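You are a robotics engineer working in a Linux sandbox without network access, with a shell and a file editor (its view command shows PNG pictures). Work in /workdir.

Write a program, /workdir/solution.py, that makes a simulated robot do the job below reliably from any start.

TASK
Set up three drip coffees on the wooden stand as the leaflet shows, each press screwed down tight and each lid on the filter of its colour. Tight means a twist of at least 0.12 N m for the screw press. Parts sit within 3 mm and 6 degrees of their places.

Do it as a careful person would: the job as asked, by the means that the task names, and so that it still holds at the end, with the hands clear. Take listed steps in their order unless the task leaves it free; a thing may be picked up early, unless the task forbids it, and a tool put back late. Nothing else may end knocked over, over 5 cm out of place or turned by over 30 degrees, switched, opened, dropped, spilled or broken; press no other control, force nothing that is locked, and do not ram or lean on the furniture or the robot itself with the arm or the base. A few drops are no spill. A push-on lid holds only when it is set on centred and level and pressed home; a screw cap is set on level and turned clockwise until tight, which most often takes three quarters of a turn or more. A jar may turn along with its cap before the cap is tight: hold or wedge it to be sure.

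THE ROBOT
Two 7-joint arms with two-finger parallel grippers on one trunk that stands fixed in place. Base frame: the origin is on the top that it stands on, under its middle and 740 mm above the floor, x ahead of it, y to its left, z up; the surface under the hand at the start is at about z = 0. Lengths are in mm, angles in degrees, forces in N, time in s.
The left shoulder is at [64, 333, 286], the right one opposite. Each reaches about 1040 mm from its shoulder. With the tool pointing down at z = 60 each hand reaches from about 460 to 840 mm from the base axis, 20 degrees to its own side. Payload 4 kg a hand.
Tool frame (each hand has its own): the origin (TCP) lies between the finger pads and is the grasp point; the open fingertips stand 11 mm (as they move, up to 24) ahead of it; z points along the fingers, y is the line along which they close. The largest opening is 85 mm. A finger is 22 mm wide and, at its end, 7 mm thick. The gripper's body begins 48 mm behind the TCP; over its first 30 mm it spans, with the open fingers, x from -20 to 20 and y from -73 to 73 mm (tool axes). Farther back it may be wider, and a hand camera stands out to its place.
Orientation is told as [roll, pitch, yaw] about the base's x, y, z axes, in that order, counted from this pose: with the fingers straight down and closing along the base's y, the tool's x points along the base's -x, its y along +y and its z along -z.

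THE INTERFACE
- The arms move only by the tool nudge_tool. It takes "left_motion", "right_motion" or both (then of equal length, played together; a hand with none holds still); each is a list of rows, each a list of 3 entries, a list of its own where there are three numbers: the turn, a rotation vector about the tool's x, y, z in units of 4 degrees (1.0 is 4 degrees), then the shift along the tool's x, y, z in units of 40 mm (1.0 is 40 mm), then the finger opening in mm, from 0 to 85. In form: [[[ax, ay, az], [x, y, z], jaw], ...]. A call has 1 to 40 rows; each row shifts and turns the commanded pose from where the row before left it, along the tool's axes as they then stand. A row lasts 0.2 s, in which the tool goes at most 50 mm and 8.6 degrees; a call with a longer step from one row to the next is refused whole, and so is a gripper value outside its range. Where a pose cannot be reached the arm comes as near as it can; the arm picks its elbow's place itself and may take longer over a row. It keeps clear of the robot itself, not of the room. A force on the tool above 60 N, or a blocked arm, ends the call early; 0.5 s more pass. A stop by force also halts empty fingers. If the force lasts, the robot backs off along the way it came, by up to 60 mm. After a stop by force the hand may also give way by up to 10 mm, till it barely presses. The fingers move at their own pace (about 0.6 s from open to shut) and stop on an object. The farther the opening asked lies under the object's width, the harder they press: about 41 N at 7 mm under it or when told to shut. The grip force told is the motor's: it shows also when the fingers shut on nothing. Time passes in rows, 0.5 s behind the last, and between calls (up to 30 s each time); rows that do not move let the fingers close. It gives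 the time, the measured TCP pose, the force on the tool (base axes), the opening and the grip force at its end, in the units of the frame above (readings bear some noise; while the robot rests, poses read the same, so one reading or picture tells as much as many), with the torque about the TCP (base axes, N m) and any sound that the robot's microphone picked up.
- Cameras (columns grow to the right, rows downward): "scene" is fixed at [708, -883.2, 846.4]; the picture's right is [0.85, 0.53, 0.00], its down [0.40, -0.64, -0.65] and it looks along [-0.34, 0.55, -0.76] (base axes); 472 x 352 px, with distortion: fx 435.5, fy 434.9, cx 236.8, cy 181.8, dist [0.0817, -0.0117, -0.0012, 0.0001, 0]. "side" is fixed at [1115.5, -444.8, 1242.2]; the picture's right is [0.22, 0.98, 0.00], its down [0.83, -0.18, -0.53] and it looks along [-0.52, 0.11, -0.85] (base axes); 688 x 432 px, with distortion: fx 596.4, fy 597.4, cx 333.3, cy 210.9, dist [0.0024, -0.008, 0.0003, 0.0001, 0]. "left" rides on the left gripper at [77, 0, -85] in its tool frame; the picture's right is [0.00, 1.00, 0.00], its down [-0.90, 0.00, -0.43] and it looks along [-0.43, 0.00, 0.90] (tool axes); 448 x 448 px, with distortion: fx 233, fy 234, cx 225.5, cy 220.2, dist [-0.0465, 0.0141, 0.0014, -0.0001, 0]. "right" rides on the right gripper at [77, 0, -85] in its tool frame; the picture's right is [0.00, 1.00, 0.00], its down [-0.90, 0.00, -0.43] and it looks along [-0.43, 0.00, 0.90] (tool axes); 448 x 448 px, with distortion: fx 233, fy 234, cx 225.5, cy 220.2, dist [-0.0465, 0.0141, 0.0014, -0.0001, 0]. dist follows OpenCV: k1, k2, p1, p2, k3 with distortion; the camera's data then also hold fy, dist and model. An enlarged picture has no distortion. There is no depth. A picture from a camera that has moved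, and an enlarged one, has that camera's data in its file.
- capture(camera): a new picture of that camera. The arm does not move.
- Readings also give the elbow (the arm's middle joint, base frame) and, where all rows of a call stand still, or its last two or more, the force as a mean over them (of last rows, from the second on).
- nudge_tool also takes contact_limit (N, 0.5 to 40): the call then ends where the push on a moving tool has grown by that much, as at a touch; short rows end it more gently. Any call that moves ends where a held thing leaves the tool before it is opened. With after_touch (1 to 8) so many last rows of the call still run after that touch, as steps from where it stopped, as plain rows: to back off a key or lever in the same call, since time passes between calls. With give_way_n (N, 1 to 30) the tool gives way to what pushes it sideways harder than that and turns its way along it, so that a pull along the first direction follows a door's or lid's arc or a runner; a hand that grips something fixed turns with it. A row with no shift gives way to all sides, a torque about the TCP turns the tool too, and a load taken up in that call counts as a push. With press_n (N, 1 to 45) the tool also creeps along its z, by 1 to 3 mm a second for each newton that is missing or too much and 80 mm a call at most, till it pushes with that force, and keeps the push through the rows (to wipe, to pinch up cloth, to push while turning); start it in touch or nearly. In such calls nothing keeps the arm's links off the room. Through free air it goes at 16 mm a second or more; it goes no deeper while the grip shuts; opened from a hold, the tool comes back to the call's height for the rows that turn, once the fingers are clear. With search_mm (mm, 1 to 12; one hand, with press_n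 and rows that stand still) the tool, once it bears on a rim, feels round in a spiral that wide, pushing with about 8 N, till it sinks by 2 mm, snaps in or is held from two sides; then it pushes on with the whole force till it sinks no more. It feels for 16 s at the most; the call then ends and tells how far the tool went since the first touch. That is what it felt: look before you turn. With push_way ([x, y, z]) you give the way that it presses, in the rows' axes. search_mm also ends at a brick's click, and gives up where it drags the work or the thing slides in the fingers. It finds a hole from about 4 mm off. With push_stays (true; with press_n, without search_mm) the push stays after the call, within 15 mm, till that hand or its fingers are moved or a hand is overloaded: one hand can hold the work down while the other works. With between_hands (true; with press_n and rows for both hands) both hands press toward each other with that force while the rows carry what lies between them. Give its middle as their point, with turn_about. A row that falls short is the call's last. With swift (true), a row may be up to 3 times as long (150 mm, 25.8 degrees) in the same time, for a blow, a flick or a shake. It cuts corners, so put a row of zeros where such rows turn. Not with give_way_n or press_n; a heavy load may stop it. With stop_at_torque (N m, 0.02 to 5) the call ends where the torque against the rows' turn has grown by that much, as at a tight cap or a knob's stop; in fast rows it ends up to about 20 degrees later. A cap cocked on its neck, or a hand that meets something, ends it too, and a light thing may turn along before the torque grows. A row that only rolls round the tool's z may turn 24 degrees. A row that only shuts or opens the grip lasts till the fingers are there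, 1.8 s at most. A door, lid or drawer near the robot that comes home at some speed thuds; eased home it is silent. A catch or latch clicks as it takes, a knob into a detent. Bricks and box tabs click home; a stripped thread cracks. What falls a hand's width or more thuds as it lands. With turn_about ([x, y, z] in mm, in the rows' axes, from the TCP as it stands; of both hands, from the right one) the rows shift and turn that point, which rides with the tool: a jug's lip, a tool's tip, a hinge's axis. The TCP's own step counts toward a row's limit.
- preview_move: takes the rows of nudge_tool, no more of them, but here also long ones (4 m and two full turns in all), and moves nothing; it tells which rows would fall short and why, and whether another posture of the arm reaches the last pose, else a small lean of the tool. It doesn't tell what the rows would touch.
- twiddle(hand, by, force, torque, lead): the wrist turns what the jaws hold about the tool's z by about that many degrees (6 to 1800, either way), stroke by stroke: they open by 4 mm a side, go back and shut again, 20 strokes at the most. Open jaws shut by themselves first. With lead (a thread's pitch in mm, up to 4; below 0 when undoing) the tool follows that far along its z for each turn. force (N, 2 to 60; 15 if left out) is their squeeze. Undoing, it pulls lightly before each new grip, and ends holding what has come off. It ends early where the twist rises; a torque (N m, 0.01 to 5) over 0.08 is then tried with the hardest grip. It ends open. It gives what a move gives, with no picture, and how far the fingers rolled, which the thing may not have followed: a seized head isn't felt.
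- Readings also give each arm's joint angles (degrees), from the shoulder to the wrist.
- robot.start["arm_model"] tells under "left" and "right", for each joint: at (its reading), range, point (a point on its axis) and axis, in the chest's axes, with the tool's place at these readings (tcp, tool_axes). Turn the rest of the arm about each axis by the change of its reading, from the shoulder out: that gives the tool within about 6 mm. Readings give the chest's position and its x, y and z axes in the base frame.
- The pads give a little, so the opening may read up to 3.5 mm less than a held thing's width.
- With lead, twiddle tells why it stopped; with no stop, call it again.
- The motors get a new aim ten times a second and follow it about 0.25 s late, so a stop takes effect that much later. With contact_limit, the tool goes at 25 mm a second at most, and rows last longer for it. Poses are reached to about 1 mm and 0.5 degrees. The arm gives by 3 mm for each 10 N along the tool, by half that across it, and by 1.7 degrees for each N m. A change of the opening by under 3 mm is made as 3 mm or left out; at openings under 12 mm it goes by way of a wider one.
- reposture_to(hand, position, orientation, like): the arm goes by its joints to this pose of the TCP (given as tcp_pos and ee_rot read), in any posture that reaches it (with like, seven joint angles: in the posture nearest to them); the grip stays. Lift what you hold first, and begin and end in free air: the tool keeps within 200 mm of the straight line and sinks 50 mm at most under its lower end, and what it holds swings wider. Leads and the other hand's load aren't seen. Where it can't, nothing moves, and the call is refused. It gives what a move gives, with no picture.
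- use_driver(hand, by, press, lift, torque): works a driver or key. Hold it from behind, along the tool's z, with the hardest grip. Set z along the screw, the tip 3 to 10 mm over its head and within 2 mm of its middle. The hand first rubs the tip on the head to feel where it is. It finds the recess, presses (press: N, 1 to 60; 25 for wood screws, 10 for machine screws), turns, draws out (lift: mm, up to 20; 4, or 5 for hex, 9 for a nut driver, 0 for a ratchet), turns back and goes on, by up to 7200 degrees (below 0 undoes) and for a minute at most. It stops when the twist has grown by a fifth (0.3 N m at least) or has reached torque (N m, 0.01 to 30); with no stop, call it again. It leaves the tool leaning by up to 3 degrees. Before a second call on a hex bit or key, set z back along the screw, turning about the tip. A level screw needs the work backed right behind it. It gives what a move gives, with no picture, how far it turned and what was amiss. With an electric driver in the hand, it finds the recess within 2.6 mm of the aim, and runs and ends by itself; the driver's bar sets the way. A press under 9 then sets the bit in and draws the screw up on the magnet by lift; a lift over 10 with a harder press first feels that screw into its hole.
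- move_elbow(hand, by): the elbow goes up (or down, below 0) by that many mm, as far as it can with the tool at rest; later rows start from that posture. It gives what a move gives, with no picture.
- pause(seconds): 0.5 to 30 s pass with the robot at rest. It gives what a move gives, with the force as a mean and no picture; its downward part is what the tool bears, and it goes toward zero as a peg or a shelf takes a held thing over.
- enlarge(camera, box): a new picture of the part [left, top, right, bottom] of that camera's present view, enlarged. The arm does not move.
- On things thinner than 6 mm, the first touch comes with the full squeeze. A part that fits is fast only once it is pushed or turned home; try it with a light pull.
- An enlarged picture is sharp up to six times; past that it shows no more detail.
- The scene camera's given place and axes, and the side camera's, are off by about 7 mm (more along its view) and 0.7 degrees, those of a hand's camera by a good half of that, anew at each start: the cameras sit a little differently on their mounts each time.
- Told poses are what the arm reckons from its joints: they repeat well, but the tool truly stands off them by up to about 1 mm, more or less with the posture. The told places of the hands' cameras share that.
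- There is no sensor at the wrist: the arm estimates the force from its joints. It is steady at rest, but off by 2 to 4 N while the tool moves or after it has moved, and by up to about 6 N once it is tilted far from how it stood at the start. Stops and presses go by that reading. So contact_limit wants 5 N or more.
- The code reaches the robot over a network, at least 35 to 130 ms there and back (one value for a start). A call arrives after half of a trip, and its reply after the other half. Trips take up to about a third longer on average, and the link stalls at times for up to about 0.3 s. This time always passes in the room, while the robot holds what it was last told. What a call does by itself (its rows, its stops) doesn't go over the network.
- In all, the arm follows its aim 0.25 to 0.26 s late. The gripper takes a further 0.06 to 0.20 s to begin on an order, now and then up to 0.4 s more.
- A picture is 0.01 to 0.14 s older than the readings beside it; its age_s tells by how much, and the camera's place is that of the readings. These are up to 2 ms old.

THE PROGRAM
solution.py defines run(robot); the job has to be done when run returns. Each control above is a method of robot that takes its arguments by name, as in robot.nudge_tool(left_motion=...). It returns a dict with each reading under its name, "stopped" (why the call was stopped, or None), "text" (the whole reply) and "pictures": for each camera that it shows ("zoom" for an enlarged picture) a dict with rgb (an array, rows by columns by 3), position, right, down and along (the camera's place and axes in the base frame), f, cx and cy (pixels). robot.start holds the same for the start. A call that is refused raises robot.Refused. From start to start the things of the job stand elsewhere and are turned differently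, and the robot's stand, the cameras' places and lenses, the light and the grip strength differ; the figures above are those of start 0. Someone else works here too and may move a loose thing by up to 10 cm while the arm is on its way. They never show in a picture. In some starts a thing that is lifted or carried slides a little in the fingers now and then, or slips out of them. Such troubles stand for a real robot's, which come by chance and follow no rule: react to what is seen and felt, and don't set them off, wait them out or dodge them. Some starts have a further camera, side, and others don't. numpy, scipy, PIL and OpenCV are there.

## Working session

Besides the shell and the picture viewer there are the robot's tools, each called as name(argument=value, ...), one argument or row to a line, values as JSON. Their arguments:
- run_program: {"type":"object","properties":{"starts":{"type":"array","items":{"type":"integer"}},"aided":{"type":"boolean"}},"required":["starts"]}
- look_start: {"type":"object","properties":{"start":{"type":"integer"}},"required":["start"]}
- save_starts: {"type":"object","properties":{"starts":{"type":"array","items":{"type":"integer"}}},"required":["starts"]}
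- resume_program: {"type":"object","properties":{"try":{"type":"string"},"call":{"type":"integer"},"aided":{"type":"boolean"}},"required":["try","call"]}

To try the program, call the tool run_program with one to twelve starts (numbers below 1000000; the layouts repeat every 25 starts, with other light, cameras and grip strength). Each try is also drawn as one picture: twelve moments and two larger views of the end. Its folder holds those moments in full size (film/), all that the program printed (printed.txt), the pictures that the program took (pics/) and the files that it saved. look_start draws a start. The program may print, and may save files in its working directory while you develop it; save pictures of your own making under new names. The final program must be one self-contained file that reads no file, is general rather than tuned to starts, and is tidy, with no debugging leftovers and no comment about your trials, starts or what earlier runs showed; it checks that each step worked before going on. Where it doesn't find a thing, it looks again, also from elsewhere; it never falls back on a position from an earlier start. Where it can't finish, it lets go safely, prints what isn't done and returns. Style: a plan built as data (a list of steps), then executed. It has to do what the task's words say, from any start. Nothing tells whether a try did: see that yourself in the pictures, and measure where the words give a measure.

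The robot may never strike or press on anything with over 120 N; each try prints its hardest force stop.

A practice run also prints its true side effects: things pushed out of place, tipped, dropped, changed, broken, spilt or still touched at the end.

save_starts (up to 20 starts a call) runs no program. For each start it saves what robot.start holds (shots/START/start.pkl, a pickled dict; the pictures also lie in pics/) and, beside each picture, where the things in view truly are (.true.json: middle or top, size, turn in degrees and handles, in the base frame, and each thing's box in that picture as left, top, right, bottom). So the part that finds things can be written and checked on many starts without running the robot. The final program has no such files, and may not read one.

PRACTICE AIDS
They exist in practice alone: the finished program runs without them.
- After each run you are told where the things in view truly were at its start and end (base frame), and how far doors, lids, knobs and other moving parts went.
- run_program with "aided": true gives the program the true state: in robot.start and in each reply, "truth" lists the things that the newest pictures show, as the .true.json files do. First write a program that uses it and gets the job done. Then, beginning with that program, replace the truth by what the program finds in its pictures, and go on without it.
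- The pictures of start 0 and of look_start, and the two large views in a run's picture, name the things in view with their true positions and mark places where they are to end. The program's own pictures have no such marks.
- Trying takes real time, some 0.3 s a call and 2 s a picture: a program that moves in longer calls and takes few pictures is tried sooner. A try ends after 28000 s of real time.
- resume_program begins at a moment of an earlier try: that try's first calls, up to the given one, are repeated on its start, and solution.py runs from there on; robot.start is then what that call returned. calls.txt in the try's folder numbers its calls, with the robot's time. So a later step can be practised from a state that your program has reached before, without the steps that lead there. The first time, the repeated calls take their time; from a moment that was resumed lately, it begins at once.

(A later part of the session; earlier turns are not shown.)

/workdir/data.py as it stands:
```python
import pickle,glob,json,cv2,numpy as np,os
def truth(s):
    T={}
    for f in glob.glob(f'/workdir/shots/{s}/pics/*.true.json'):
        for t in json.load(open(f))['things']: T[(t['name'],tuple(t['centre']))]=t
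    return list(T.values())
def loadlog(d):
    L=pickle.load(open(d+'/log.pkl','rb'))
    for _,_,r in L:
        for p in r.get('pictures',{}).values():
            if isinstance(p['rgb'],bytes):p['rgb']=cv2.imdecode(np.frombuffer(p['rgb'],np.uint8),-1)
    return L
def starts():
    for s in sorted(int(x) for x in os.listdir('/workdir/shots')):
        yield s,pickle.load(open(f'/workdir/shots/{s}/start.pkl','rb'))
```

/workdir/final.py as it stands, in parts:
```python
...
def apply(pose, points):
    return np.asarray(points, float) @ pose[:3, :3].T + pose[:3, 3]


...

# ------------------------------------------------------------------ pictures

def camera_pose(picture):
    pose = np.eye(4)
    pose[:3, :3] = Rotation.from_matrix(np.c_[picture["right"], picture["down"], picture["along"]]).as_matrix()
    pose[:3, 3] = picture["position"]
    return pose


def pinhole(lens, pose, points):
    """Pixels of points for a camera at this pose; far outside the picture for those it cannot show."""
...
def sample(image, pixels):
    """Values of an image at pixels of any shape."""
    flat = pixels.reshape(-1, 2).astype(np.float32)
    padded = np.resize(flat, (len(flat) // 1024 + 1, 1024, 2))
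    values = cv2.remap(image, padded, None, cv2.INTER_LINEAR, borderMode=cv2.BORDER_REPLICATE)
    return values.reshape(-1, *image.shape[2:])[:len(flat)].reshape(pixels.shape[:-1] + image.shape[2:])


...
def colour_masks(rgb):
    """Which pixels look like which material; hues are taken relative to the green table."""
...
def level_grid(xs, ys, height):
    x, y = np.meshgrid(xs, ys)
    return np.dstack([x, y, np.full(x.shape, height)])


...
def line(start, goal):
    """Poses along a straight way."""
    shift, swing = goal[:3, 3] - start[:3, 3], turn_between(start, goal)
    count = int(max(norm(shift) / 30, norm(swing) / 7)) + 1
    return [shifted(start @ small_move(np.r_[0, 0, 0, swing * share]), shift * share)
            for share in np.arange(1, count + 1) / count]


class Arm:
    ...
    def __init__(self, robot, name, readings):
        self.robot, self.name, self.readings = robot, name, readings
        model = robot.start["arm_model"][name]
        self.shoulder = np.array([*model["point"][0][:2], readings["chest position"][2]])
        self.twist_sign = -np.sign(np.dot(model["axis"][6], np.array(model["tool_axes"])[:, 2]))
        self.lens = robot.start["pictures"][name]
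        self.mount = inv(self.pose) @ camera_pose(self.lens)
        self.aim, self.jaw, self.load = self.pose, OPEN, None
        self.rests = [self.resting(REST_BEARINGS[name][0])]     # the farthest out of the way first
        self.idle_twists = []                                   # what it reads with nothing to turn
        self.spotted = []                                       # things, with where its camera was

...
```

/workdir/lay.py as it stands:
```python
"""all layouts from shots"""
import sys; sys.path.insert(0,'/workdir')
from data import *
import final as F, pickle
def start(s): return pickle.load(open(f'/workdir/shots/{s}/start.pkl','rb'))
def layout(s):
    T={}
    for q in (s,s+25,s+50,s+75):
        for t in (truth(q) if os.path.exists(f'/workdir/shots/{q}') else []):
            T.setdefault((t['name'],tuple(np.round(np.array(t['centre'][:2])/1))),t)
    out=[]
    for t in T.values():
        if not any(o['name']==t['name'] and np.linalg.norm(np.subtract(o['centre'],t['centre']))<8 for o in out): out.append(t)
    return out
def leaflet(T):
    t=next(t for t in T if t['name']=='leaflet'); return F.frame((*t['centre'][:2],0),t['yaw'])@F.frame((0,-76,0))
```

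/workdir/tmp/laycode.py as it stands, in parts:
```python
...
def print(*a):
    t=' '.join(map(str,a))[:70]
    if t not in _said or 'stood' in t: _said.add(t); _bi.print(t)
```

View /workdir/tmp/o.png

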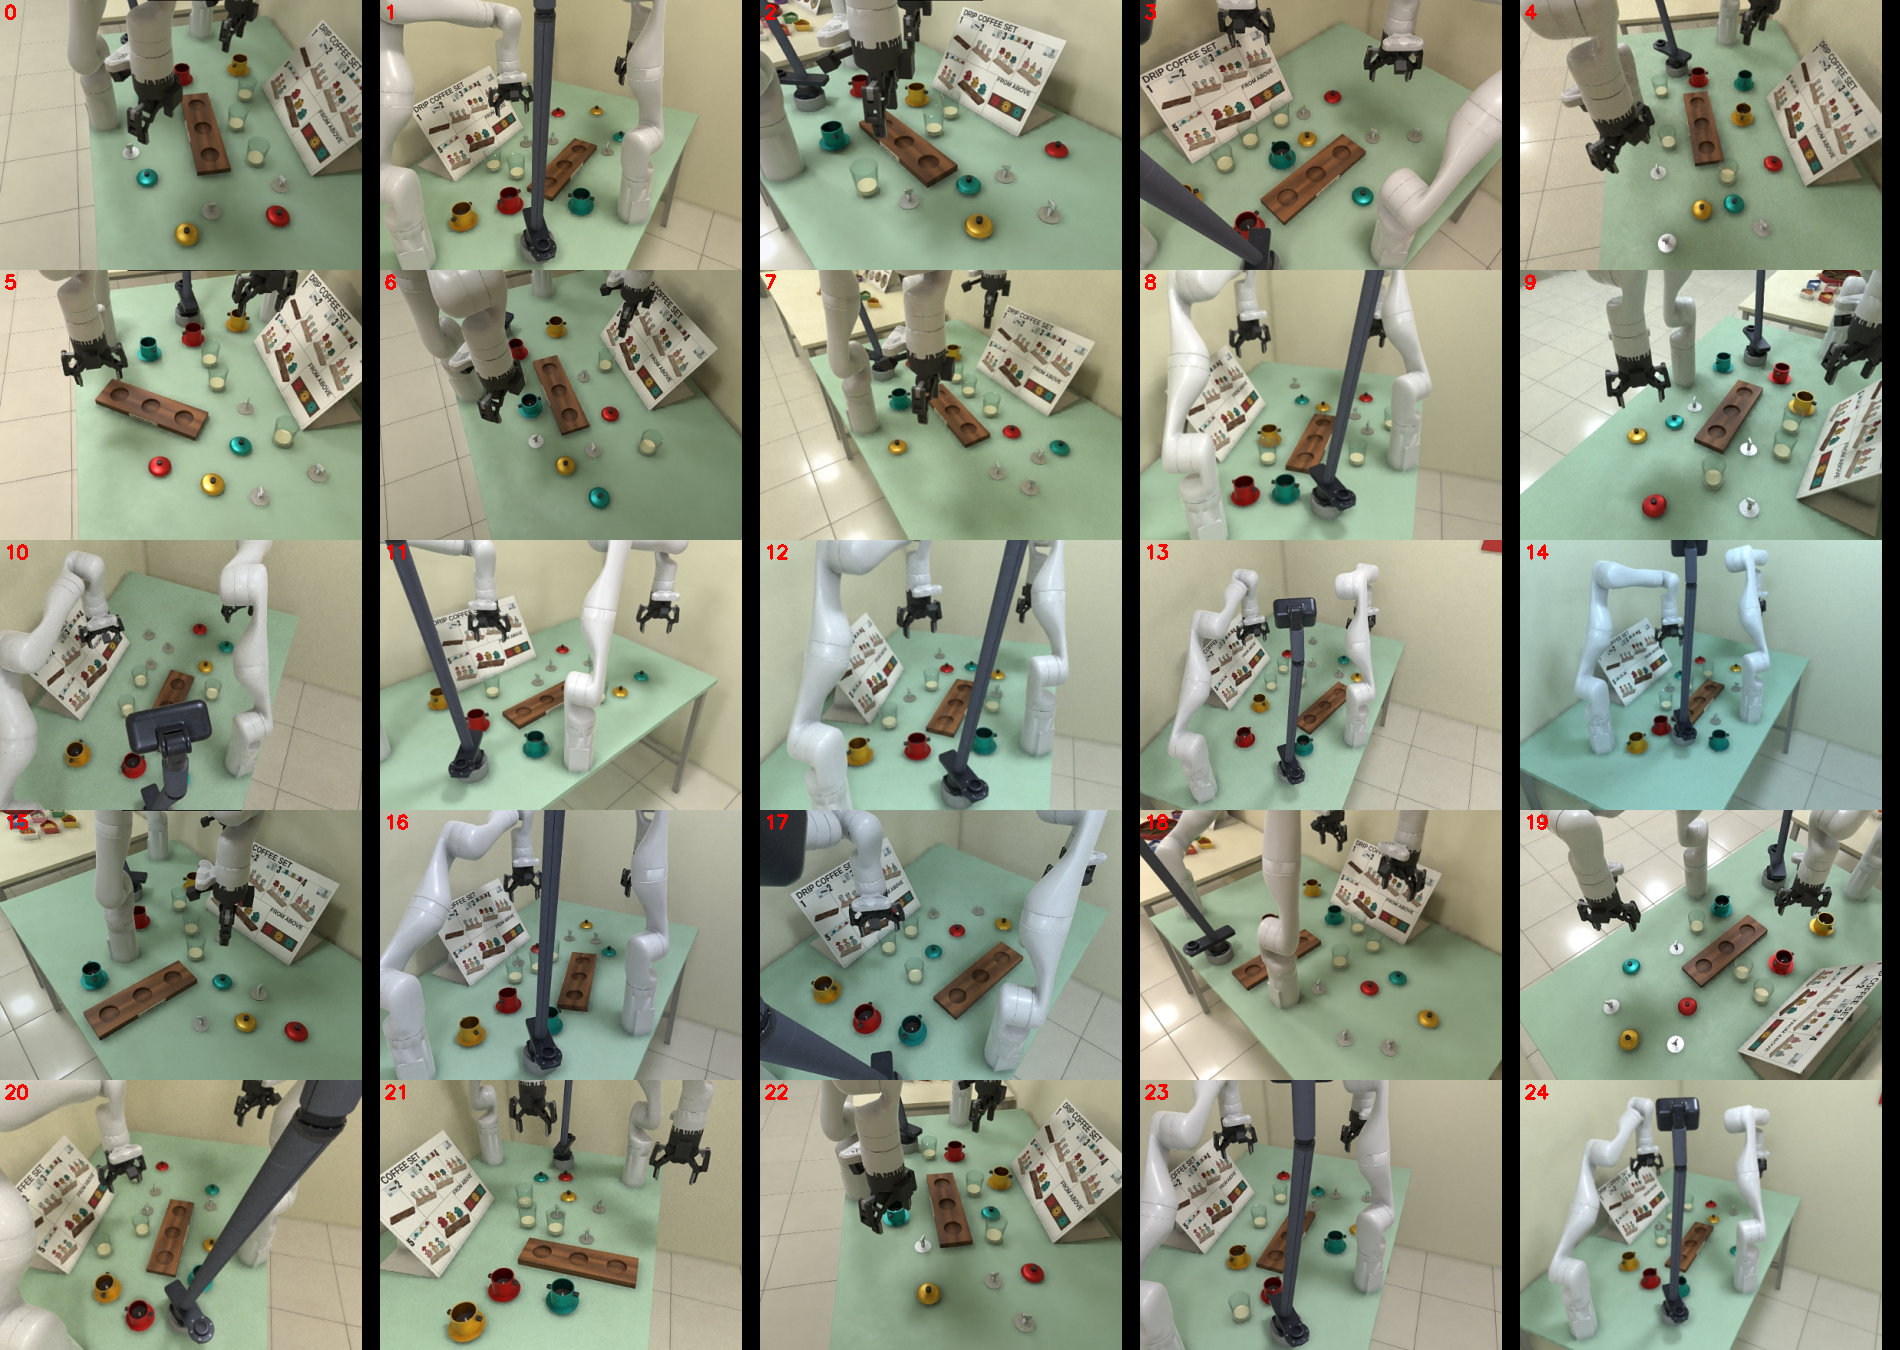

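```bash
cd /workdir && sed -i 's/F.frame((0,-76,0))/F.frame((0,-96.5,0))/' lay.py && python3 - <<'E'
from lay import *
st=start(21); print(st['arm_model']['left']['range'], np.round(st['arm_model']['left']['point']).tolist())
ims=[]
for s in (1,3,8,11,13,14,15,21,5,18,20,24):
    T=layout(s); L=leaflet(T); st=start(s)
    G=F.level_grid(np.arange(-1000,1000,5.),np.arange(400,-900,-5.),0); P=F.apply(L,G)
    acc=np.zeros(G.shape); best=np.zeros(G.shape[:2])
    for k in('scene','side'):
        p=st['pictures'][k]; px=F.pinhole(p,F.camera_pose(p),P); h,w=p['rgb'].shape[:2]
        ok=(px[...,0]>0)&(px[...,0]<w)&(px[...,1]>0)&(px[...,1]<h); im=F.sample(p['rgb'],px); g=F.sample(F.colour_masks(p['rgb'])['table'],px)
        sc=ok*(1+g); acc[sc>best]=im[sc>best]; best=np.maximum(best,sc)
    im=acc[...,::-1].astype(np.uint8).copy()
    for x in range(-800,1000,200): cv2.line(im,((x+1000)//5,0),((x+1000)//5,260),(0,0,255) if x==0 else (120,120,120),1)
    for y in range(-800,400,200): cv2.line(im,(0,(400-y)//5),(400,(400-y)//5),(0,0,255) if y==0 else (120,120,120),1)
    cv2.putText(im,str(s),(4,18),0,.6,(0,0,255),2); ims.append(im)
cv2.imwrite('tmp/o.png',np.vstack([np.hstack(ims[k:k+4]) for k in range(0,12,4)]))
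E
grep -h "preview_move" runs/03[1-3]*/lines.txt runs/040*/lines.txt | cut -c1-230 | sed 's/^[0-9]* //; s/[0-9]\+/N/g' | sort | uniq -c | sort -rn | head -5
```

```text
[[-175.0, 175.0], [-126.0, 126.0], [-175.0, 175.0], [2.0, 145.0], [-175.0, 175.0], [-117.0, 117.0], [-175.0, 175.0]] [[60.0, 330.0, -128.0], [62.0, 335.0, 0.0], [132.0, 310.0, 197.0], [203.0, 275.0, 392.0], [358.0, 388.0, 310.0], [435.0, 449.0, 270.0], [436.0, 449.0, 103.0]]
     78 preview_move {} right hand would fall short: row N, N (row N: joint N, N at its end (N is at the shoulder); short by N.N mm and N.N degrees; another posture of the arm reaches the last pose)
     36 preview_move {} right hand would fall short: row N, N, N, N (row N: joint N, N at its end (N is at the shoulder); short by N.N mm and N.N degrees; another posture of the arm reaches the last pose)
     33 preview_move {} right hand would fall short: row N, N, N (row N: joint N, N at its end (N is at the shoulder); short by N.N mm and N.N degrees; another posture of the arm reaches the last pose)
     21 preview_move {} right hand would fall short: row N, N, N, N, N (row N: joint N at its end (N is at the shoulder); short by N.N mm and N.N degrees; another posture of the arm reaches the last pose)
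     19 preview_move {} right hand would fall short: row N, N, N, N (row N: joint N at its end (N is at the shoulder); short by N.N mm and N.N degrees; another posture of the arm reaches the last pose)
```

View /workdir/tmp/o.png

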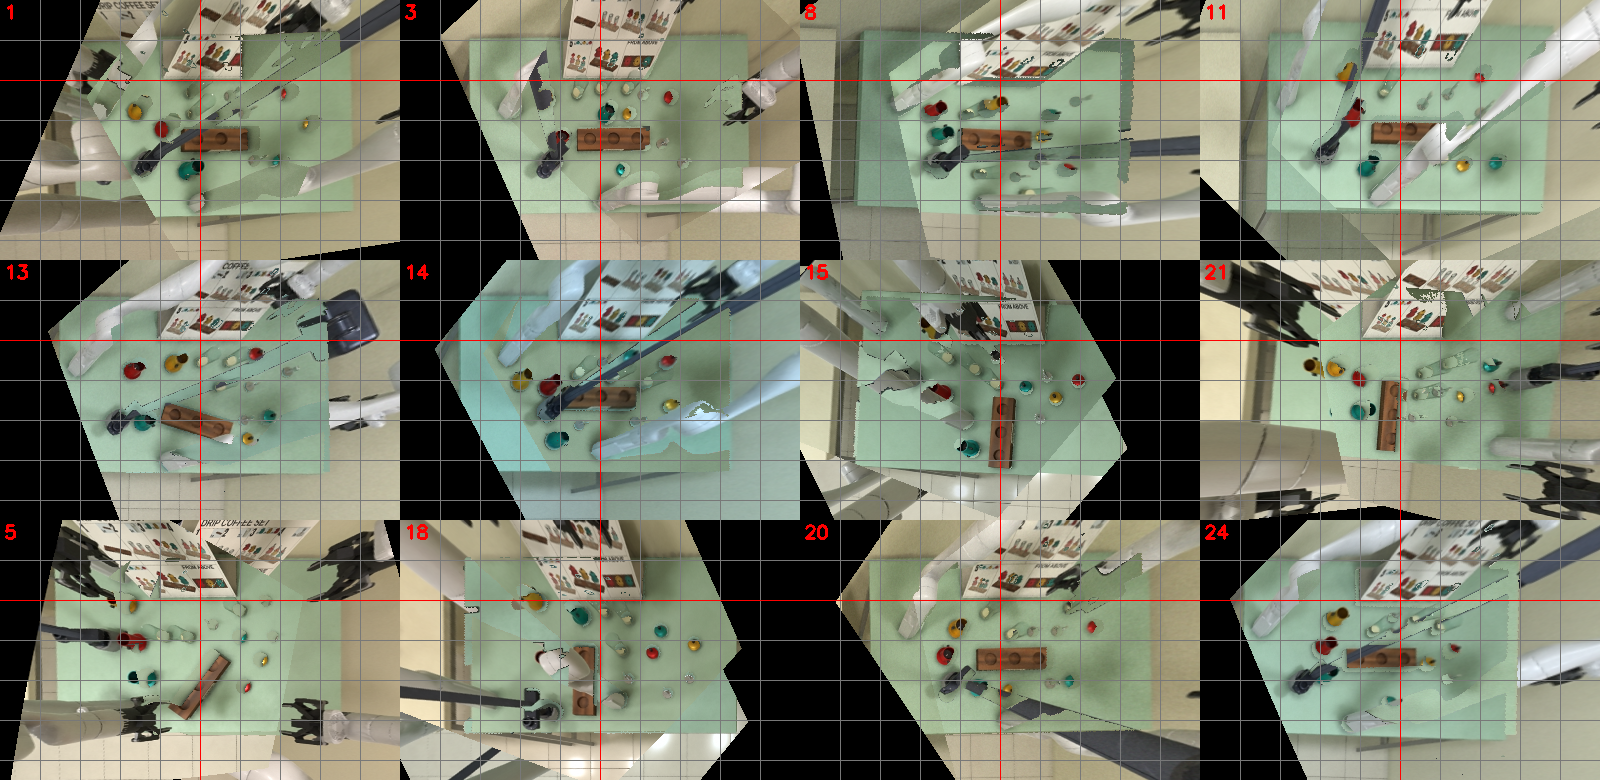

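```bash
cd /workdir && wc -l src/*.py && cat mk.sh && cat src/p1_head.py
```

```text
   67 src/dev_rec.py
   98 src/p1_head.py
  594 src/p2_see.py
  232 src/p3_arm.py
  936 src/p4_job.py
 1927 total
#!/bin/sh
cd /workdir
cat src/p1_head.py src/p2_see.py src/p3_arm.py src/p4_job.py > final.py
if [ "$1" = final ]; then cp final.py solution.py; else cat final.py src/dev_rec.py > solution.py; fi
python3 -c "import ast;ast.parse(open('solution.py').read())"
"""Sets up three drip coffees on the wooden stand, in the order of the leaflet.

The hand cameras find the parts by their round edges. Every part is looked at
before it is gripped, in the fingers, and again once it sits in its place.
Lengths are in mm, angles in degrees, poses are 4 x 4 matrices in the base frame.
"""
import itertools
from contextlib import suppress
from dataclasses import dataclass

import cv2
import numpy as np
from scipy.ndimage import maximum_filter
from scipy.optimize import least_squares
from scipy.spatial import cKDTree
from scipy.spatial.transform import Rotation


class Trouble(Exception):
    """A step did not work as planned."""


class Missing(Trouble):
    """A thing, given after the words, is not where it was; None stands for the stand."""


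# ------------------------------------------------------------------ poses

UP = np.array([0.0, 0.0, 1.0])
FINGERS_DOWN = np.diag([-1.0, 1.0, -1.0, 1.0])
inv = np.linalg.inv
norm = np.linalg.norm


def frame(place=(0, 0, 0), yaw=0.0, pitch=0.0, roll=0.0):
    pose = np.eye(4)
    pose[:3, :3] = Rotation.from_euler("xyz", [roll, pitch, yaw], degrees=True).as_matrix()
    pose[:3, 3] = place
    return pose


def small_move(six):
    """The pose given by a shift and a rotation vector."""
    pose = np.eye(4)
    pose[:3, :3] = Rotation.from_rotvec(six[3:], degrees=True).as_matrix()
    pose[:3, 3] = six[:3]
    return pose


def shifted(pose, by):
    pose = pose.copy()
    pose[:3, 3] += by
    return pose


def apply(pose, points):
    return np.asarray(points, float) @ pose[:3, :3].T + pose[:3, 3]


def unit(vectors):
    return vectors / np.maximum(norm(vectors, axis=-1, keepdims=True), 1e-9)


def wrap(angle, period=360.0):
    return (angle + period / 2) % period - period / 2


def heading(vector):
    return np.degrees(np.arctan2(vector[1], vector[0]))


def yaw_of(pose):
    return heading(pose[:3, 0])


def tilt_of(pose):
    return np.degrees(np.arccos(min(1.0, pose[2, 2])))


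def level(pose, height):
    """The pose set upright at a height."""
    return frame((*pose[:2, 3], height), yaw_of(pose))


def same_way(pose, like):
    """The pose, or the same turned half round, whichever points more like the other."""
    return pose @ frame(yaw=180 * (pose[:3, 0] @ like[:3, 0] < 0))


def apart(a, b):
    """The level distance between two poses."""
    return norm(a[:2, 3] - b[:2, 3])


def turn_between(a, b):
    return Rotation.from_matrix(a[:3, :3].T @ b[:3, :3]).as_rotvec(degrees=True)
```

```bash
cd /workdir && cat src/p3_arm.py
```

```text
# ------------------------------------------------------------------ the arms

UPPER_ARM, FOREARM, WRIST = 421.0, 314.4, 309.5
SPAN = (265.0, 718.0)       # shoulder to wrist, short of the elbow's limits
BEND = (14.0, 112.0)        # between forearm and tool
ROLL, TWIST = 100.0, 152.0  # of the forearm and of the last joint, either way
OPEN = 85.0
GIVE = 0.42                 # mm that a push of 1 N puts between the aim and the tool
STILL = [[0, 0, 0], [0, 0, 0]]


def tip_ahead(opening):
    """How far the fingertips stand ahead of the TCP."""
    return np.interp(opening, [0, 20, 40, 60, 75, 85], [24.5, 24.0, 22.5, 19.0, 15.0, 11.0])


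def chain(a, b, radius):
    """Balls (x, y, z, radius) along a line."""
    count = int(norm(np.subtract(b, a)) / radius) + 2
    return np.c_[np.linspace(a, b, count), np.full(count, radius)]


def moved_balls(pose, balls):
    return np.c_[apply(pose, balls[:, :3]), balls[:, 3]]


def hand_balls(opening):
    """Balls that fill the fingers, the gripper, its cameras and the wrist (tool frame)."""
    half, tip = opening / 2, tip_ahead(opening)
    finger = [(-7, half + 4, tip - 4, 4), (7, half + 4, tip - 4, 4), (0, half + 7, tip - 14, 8),
              (0, half + 7, tip - 26, 10), (0, half + 12, tip - 42, 14), (0, half / 2 + 32, -40, 16),
              (0, half / 5 + 48, -72, 18), (0, 20, -62, 20), (58, 28, -155, 24)]
    body = [(0, 0, -100, 42), (-46, 0, -108, 24), (80, 0, -100, 22)]
    return np.vstack([finger, np.multiply(finger, [1, -1, 1, 1]), body,
                      chain([0, 0, -145], [0, 0, -WRIST], 48)])


REST_BEARINGS = {"right": (-35, -52, -70), "left": (-20, 0, 18, 35, 52, 70)}
MAST = np.vstack([[(0, 0, 25, 56), (-5, 0, 100, 50), (-110, 0, 900, 100)],
                  chain([0, 0, 130], [-150, 0, 800], 28)])


def tool_pose(place, yaw, pitch=0.0):
    """The fingers point down; with a positive pitch their tips lean to the camera's side."""
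    return frame(place, yaw, pitch) @ FINGERS_DOWN


def line(start, goal):
    """Poses along a straight way."""
    shift, swing = goal[:3, 3] - start[:3, 3], turn_between(start, goal)
    count = int(max(norm(shift) / 30, norm(swing) / 7)) + 1
    return [shifted(start @ small_move(np.r_[0, 0, 0, swing * share]), shift * share)
            for share in np.arange(1, count + 1) / count]


class Arm:
    """One arm: its readings, its camera, what it can reach, and its moves."""

    def __init__(self, robot, name, readings):
        self.robot, self.name, self.readings = robot, name, readings
        model = robot.start["arm_model"][name]
        self.shoulder = np.array([*model["point"][0][:2], readings["chest position"][2]])
        self.twist_sign = -np.sign(np.dot(model["axis"][6], np.array(model["tool_axes"])[:, 2]))
        self.lens = robot.start["pictures"][name]
        self.mount = inv(self.pose) @ camera_pose(self.lens)
        self.aim, self.jaw, self.load = self.pose, OPEN, None
        self.rests = [self.resting(REST_BEARINGS[name][0])]     # the farthest out of the way first
        self.idle_twists = []                                   # what it reads with nothing to turn
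        self.spotted = []                                       # things, with where its camera was

    def reading(self, what):
        return np.array(self.readings[f"{self.name}_{what}"], float)

    @property
    def pose(self):
        return frame(self.reading("tcp_pos"), *self.reading("ee_rot")[::-1]) @ FINGERS_DOWN

    @property
    def twist(self):
        return self.reading("wrist_torque")[2]

    # what it sees

    def view(self, picture):
        return View(picture, self.pose, self.mount, float(self.reading("width")))

    def look(self):
        return self.view(self.call("capture", camera=self.name)["pictures"][self.name])

    def zoom(self, points):
        """An enlarged picture of these points."""
        pixels = pinhole(self.lens, self.pose @ self.mount, points)
        size = np.array(self.lens["rgb"].shape[1::-1])
        half = int(np.clip(np.ptp(pixels, axis=0).max(), size.min() / 6, size.min()) / 2)
        middle = np.clip((pixels.min(axis=0) + pixels.max(axis=0)) / 2, half, size - half).astype(int)
        box = np.r_[middle - half, middle + half].tolist()
        return self.view(self.call("enlarge", camera=self.name, box=box)["pictures"]["zoom"])

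    # what it can reach

    def polar(self, pose):
        """Bearing and radius of the wrist, height of the TCP, twist, pitch and roll of a pose."""
        wrist = pose[:3, 3] - WRIST * pose[:3, 2] - self.shoulder
        roll, pitch, yaw = Rotation.from_matrix((pose @ FINGERS_DOWN)[:3, :3]).as_euler("xyz", degrees=True)
        bearing = heading(wrist)
        return np.array([bearing, norm(wrist[:2]), pose[2, 3], wrap(yaw - bearing - 180), pitch, roll])

    def from_polar(self, bearing, radius, height, twist=0.0, pitch=0.0, roll=0.0):
        """The pose with these values, drawn in or pushed out as far as the arm needs."""
        pose = frame((0, 0, height), bearing + twist + 180, pitch, roll) @ FINGERS_DOWN
        rise = height - WRIST * pose[2, 2] - self.shoulder[2]
        radius = np.clip(radius, *np.sqrt(np.maximum(np.square(SPAN) - rise ** 2, 1.0)) + [0.01, -0.01])
        way = np.array([np.cos(np.radians(bearing)), np.sin(np.radians(bearing))])
        pose[:2, 3] = self.shoulder[:2] + radius * way + WRIST * pose[:2, 2]
        return pose

    def raised(self, pose, by):
        return self.from_polar(*self.polar(pose) + [0, 0, by, 0, 0, 0])

    def resting(self, bearing):
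        return self.from_polar(bearing, 290, 370)

    def over(self, place, twist=0.0):
        """The upright pose at a place; with no twist the camera is on the far side."""
        return tool_pose(place, heading(place - self.shoulder) + 180 + twist)

    def posture(self, pose):
        """Elbow, wrist and strain with the elbow up; a strain over 1 is out of reach."""
        wrist = pose[:3, 3] - WRIST * pose[:3, 2]
        reach, way = norm(wrist - self.shoulder), unit(wrist - self.shoulder)
        along = np.clip((UPPER_ARM ** 2 - FOREARM ** 2 + reach ** 2) / (2 * reach), -UPPER_ARM, UPPER_ARM)
        elbow = self.shoulder + along * way + np.sqrt(UPPER_ARM ** 2 - along ** 2) * unit(UP - way * way[2])
        forearm = pose[:3, :3].T @ unit(wrist - elbow)
        hinge = pose[:3, :3].T @ unit(np.cross(UP, way))
        bend = np.degrees(np.arccos(np.clip(forearm[2], -1, 1)))
        roll = heading([np.cross(hinge, forearm)[2], hinge[2]])
        strain = max(abs(2 * reach - sum(SPAN)) / np.ptp(SPAN), abs(2 * bend - sum(BEND)) / np.ptp(BEND),
                     abs(roll) / ROLL, abs(heading(forearm)) / TWIST, abs(heading(way)) / 150)
        return elbow, wrist, strain

    def column(self):
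        return chain(self.shoulder * [1, 1, 0], self.shoulder, 50)

    def links(self, pose):
        elbow, wrist, _ = self.posture(pose)
        return np.vstack([chain(self.shoulder + 60 * UP, elbow, 52), chain(elbow, wrist, 50)])

    def balls(self, pose):
        return np.vstack([self.column(), self.links(pose), moved_balls(pose, hand_balls(OPEN))])

    def sweep(self, goal, height, pull=0.0):
        """Poses that swing round the shoulder to a goal, at least so high and drawn in halfway by so much."""
        first, last = self.polar(self.pose), self.polar(goal)
        felt = self.twist_sign * self.reading("joint angles")[6]
        first[3] = felt + wrap(first[3] - felt)
        corners = [first, first.copy(), (first + last) / 2, last.copy(), last]
        corners[2][1:3] = corners[2][1] - pull, min(first[2], last[2])
        for corner in corners[1:4]:
            corner[2] = max(height, corner[2])
        path = []
        for a, b in zip(corners, corners[1:]):
            arc = np.radians(b[0] - a[0]) * max(a[1], b[1])
            count = int(max(norm([arc, *(b - a)[1:3]]) / 30, norm((b - a)[3:]) / 7)) + 1
            if norm(b - a) > 1:
                path += [self.from_polar(*values) for values in np.linspace(a, b, count + 1)[1:]]
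        return path[:-1] + [goal]

    def can_follow(self, path):
        rows = self.rows(path[:-1:len(path) // 39 + 1] + path[-1:], step=1e4, turn=1e4)
        return "fall short" not in self.robot.preview_move(**{f"{self.name}_motion": rows})["text"]

    # its moves

    def rows(self, path, step=45.0, turn=8.0):
        rows, here = [], self.aim
        for goal in path:
            shift, swing = goal[:3, 3] - here[:3, 3], turn_between(here, goal)
            count = int(max(norm(shift) / step, norm(swing) / turn)) + 1
            axes, each = here[:3, :3], Rotation.from_rotvec(swing / count, degrees=True).as_matrix()
            for _ in range(count):
                rows.append([list(swing / count / 4), list(axes.T @ shift / count / 40), self.jaw])
                axes = axes @ each
            here = goal
        return rows

    def call(self, control, **arguments):
        reply = getattr(self.robot, control)(**arguments)
        self.readings.update(reply)
        return reply

    def play(self, rows, goal, **options):
        """Runs rows that lead to a goal; returns why they stopped early, or None."""
        for at in range(0, len(rows), 40):
            stopped = self.call("nudge_tool", **{f"{self.name}_motion": rows[at:at + 40]}, **options)["stopped"]
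            if stopped:
                break
        # Rows count from the arm's own aim, which the readings follow only to within a step of its motors.
        miss = np.r_[apply(inv(goal), self.pose[:3, 3]), turn_between(goal, self.pose)]
        arrived = not stopped and abs(miss).max() < 1.2
        self.aim = goal @ small_move(0.3 * miss) if arrived else self.pose
        return stopped

    def move(self, *path):
        """Moves through free air, and gently with a part in the fingers."""
        rows = self.rows(path, 16.0, 7.0) if self.load else self.rows(path)
        stopped = self.play(rows + [STILL + [self.jaw]], path[-1])
        if stopped:
            raise Trouble(f"the {self.name} arm was stopped: {stopped}")

    def settle(self, goal):
        """Moves to a near pose, as exactly as the motors can."""
        for _ in range(3):
            self.move(goal)
            if norm(self.pose[:3, 3] - goal[:3, 3]) < 0.7 and norm(turn_between(self.pose, goal)) < 0.5:
                return
        if norm(self.pose[:3, 3] - goal[:3, 3]) > 2.0:
            raise Trouble(f"the {self.name} arm does not reach its aim")

    def feel(self, goal, step):
        """Moves gently till the goal or a touch; says whether it touched."""
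        return bool(self.play(self.rows([goal], step), goal, contact_limit=7))

    def set_jaw(self, opening):
        self.jaw = float(opening)
        self.play([STILL + [self.jaw]], self.aim)
        return float(self.reading("width"))

    def lift_elbow(self, leeway):
        """Brings back an elbow that has wandered to the side."""
        if norm(self.reading("elbow") - self.posture(self.pose)[0]) > leeway:
            self.call("move_elbow", hand=self.name, by=300)
```

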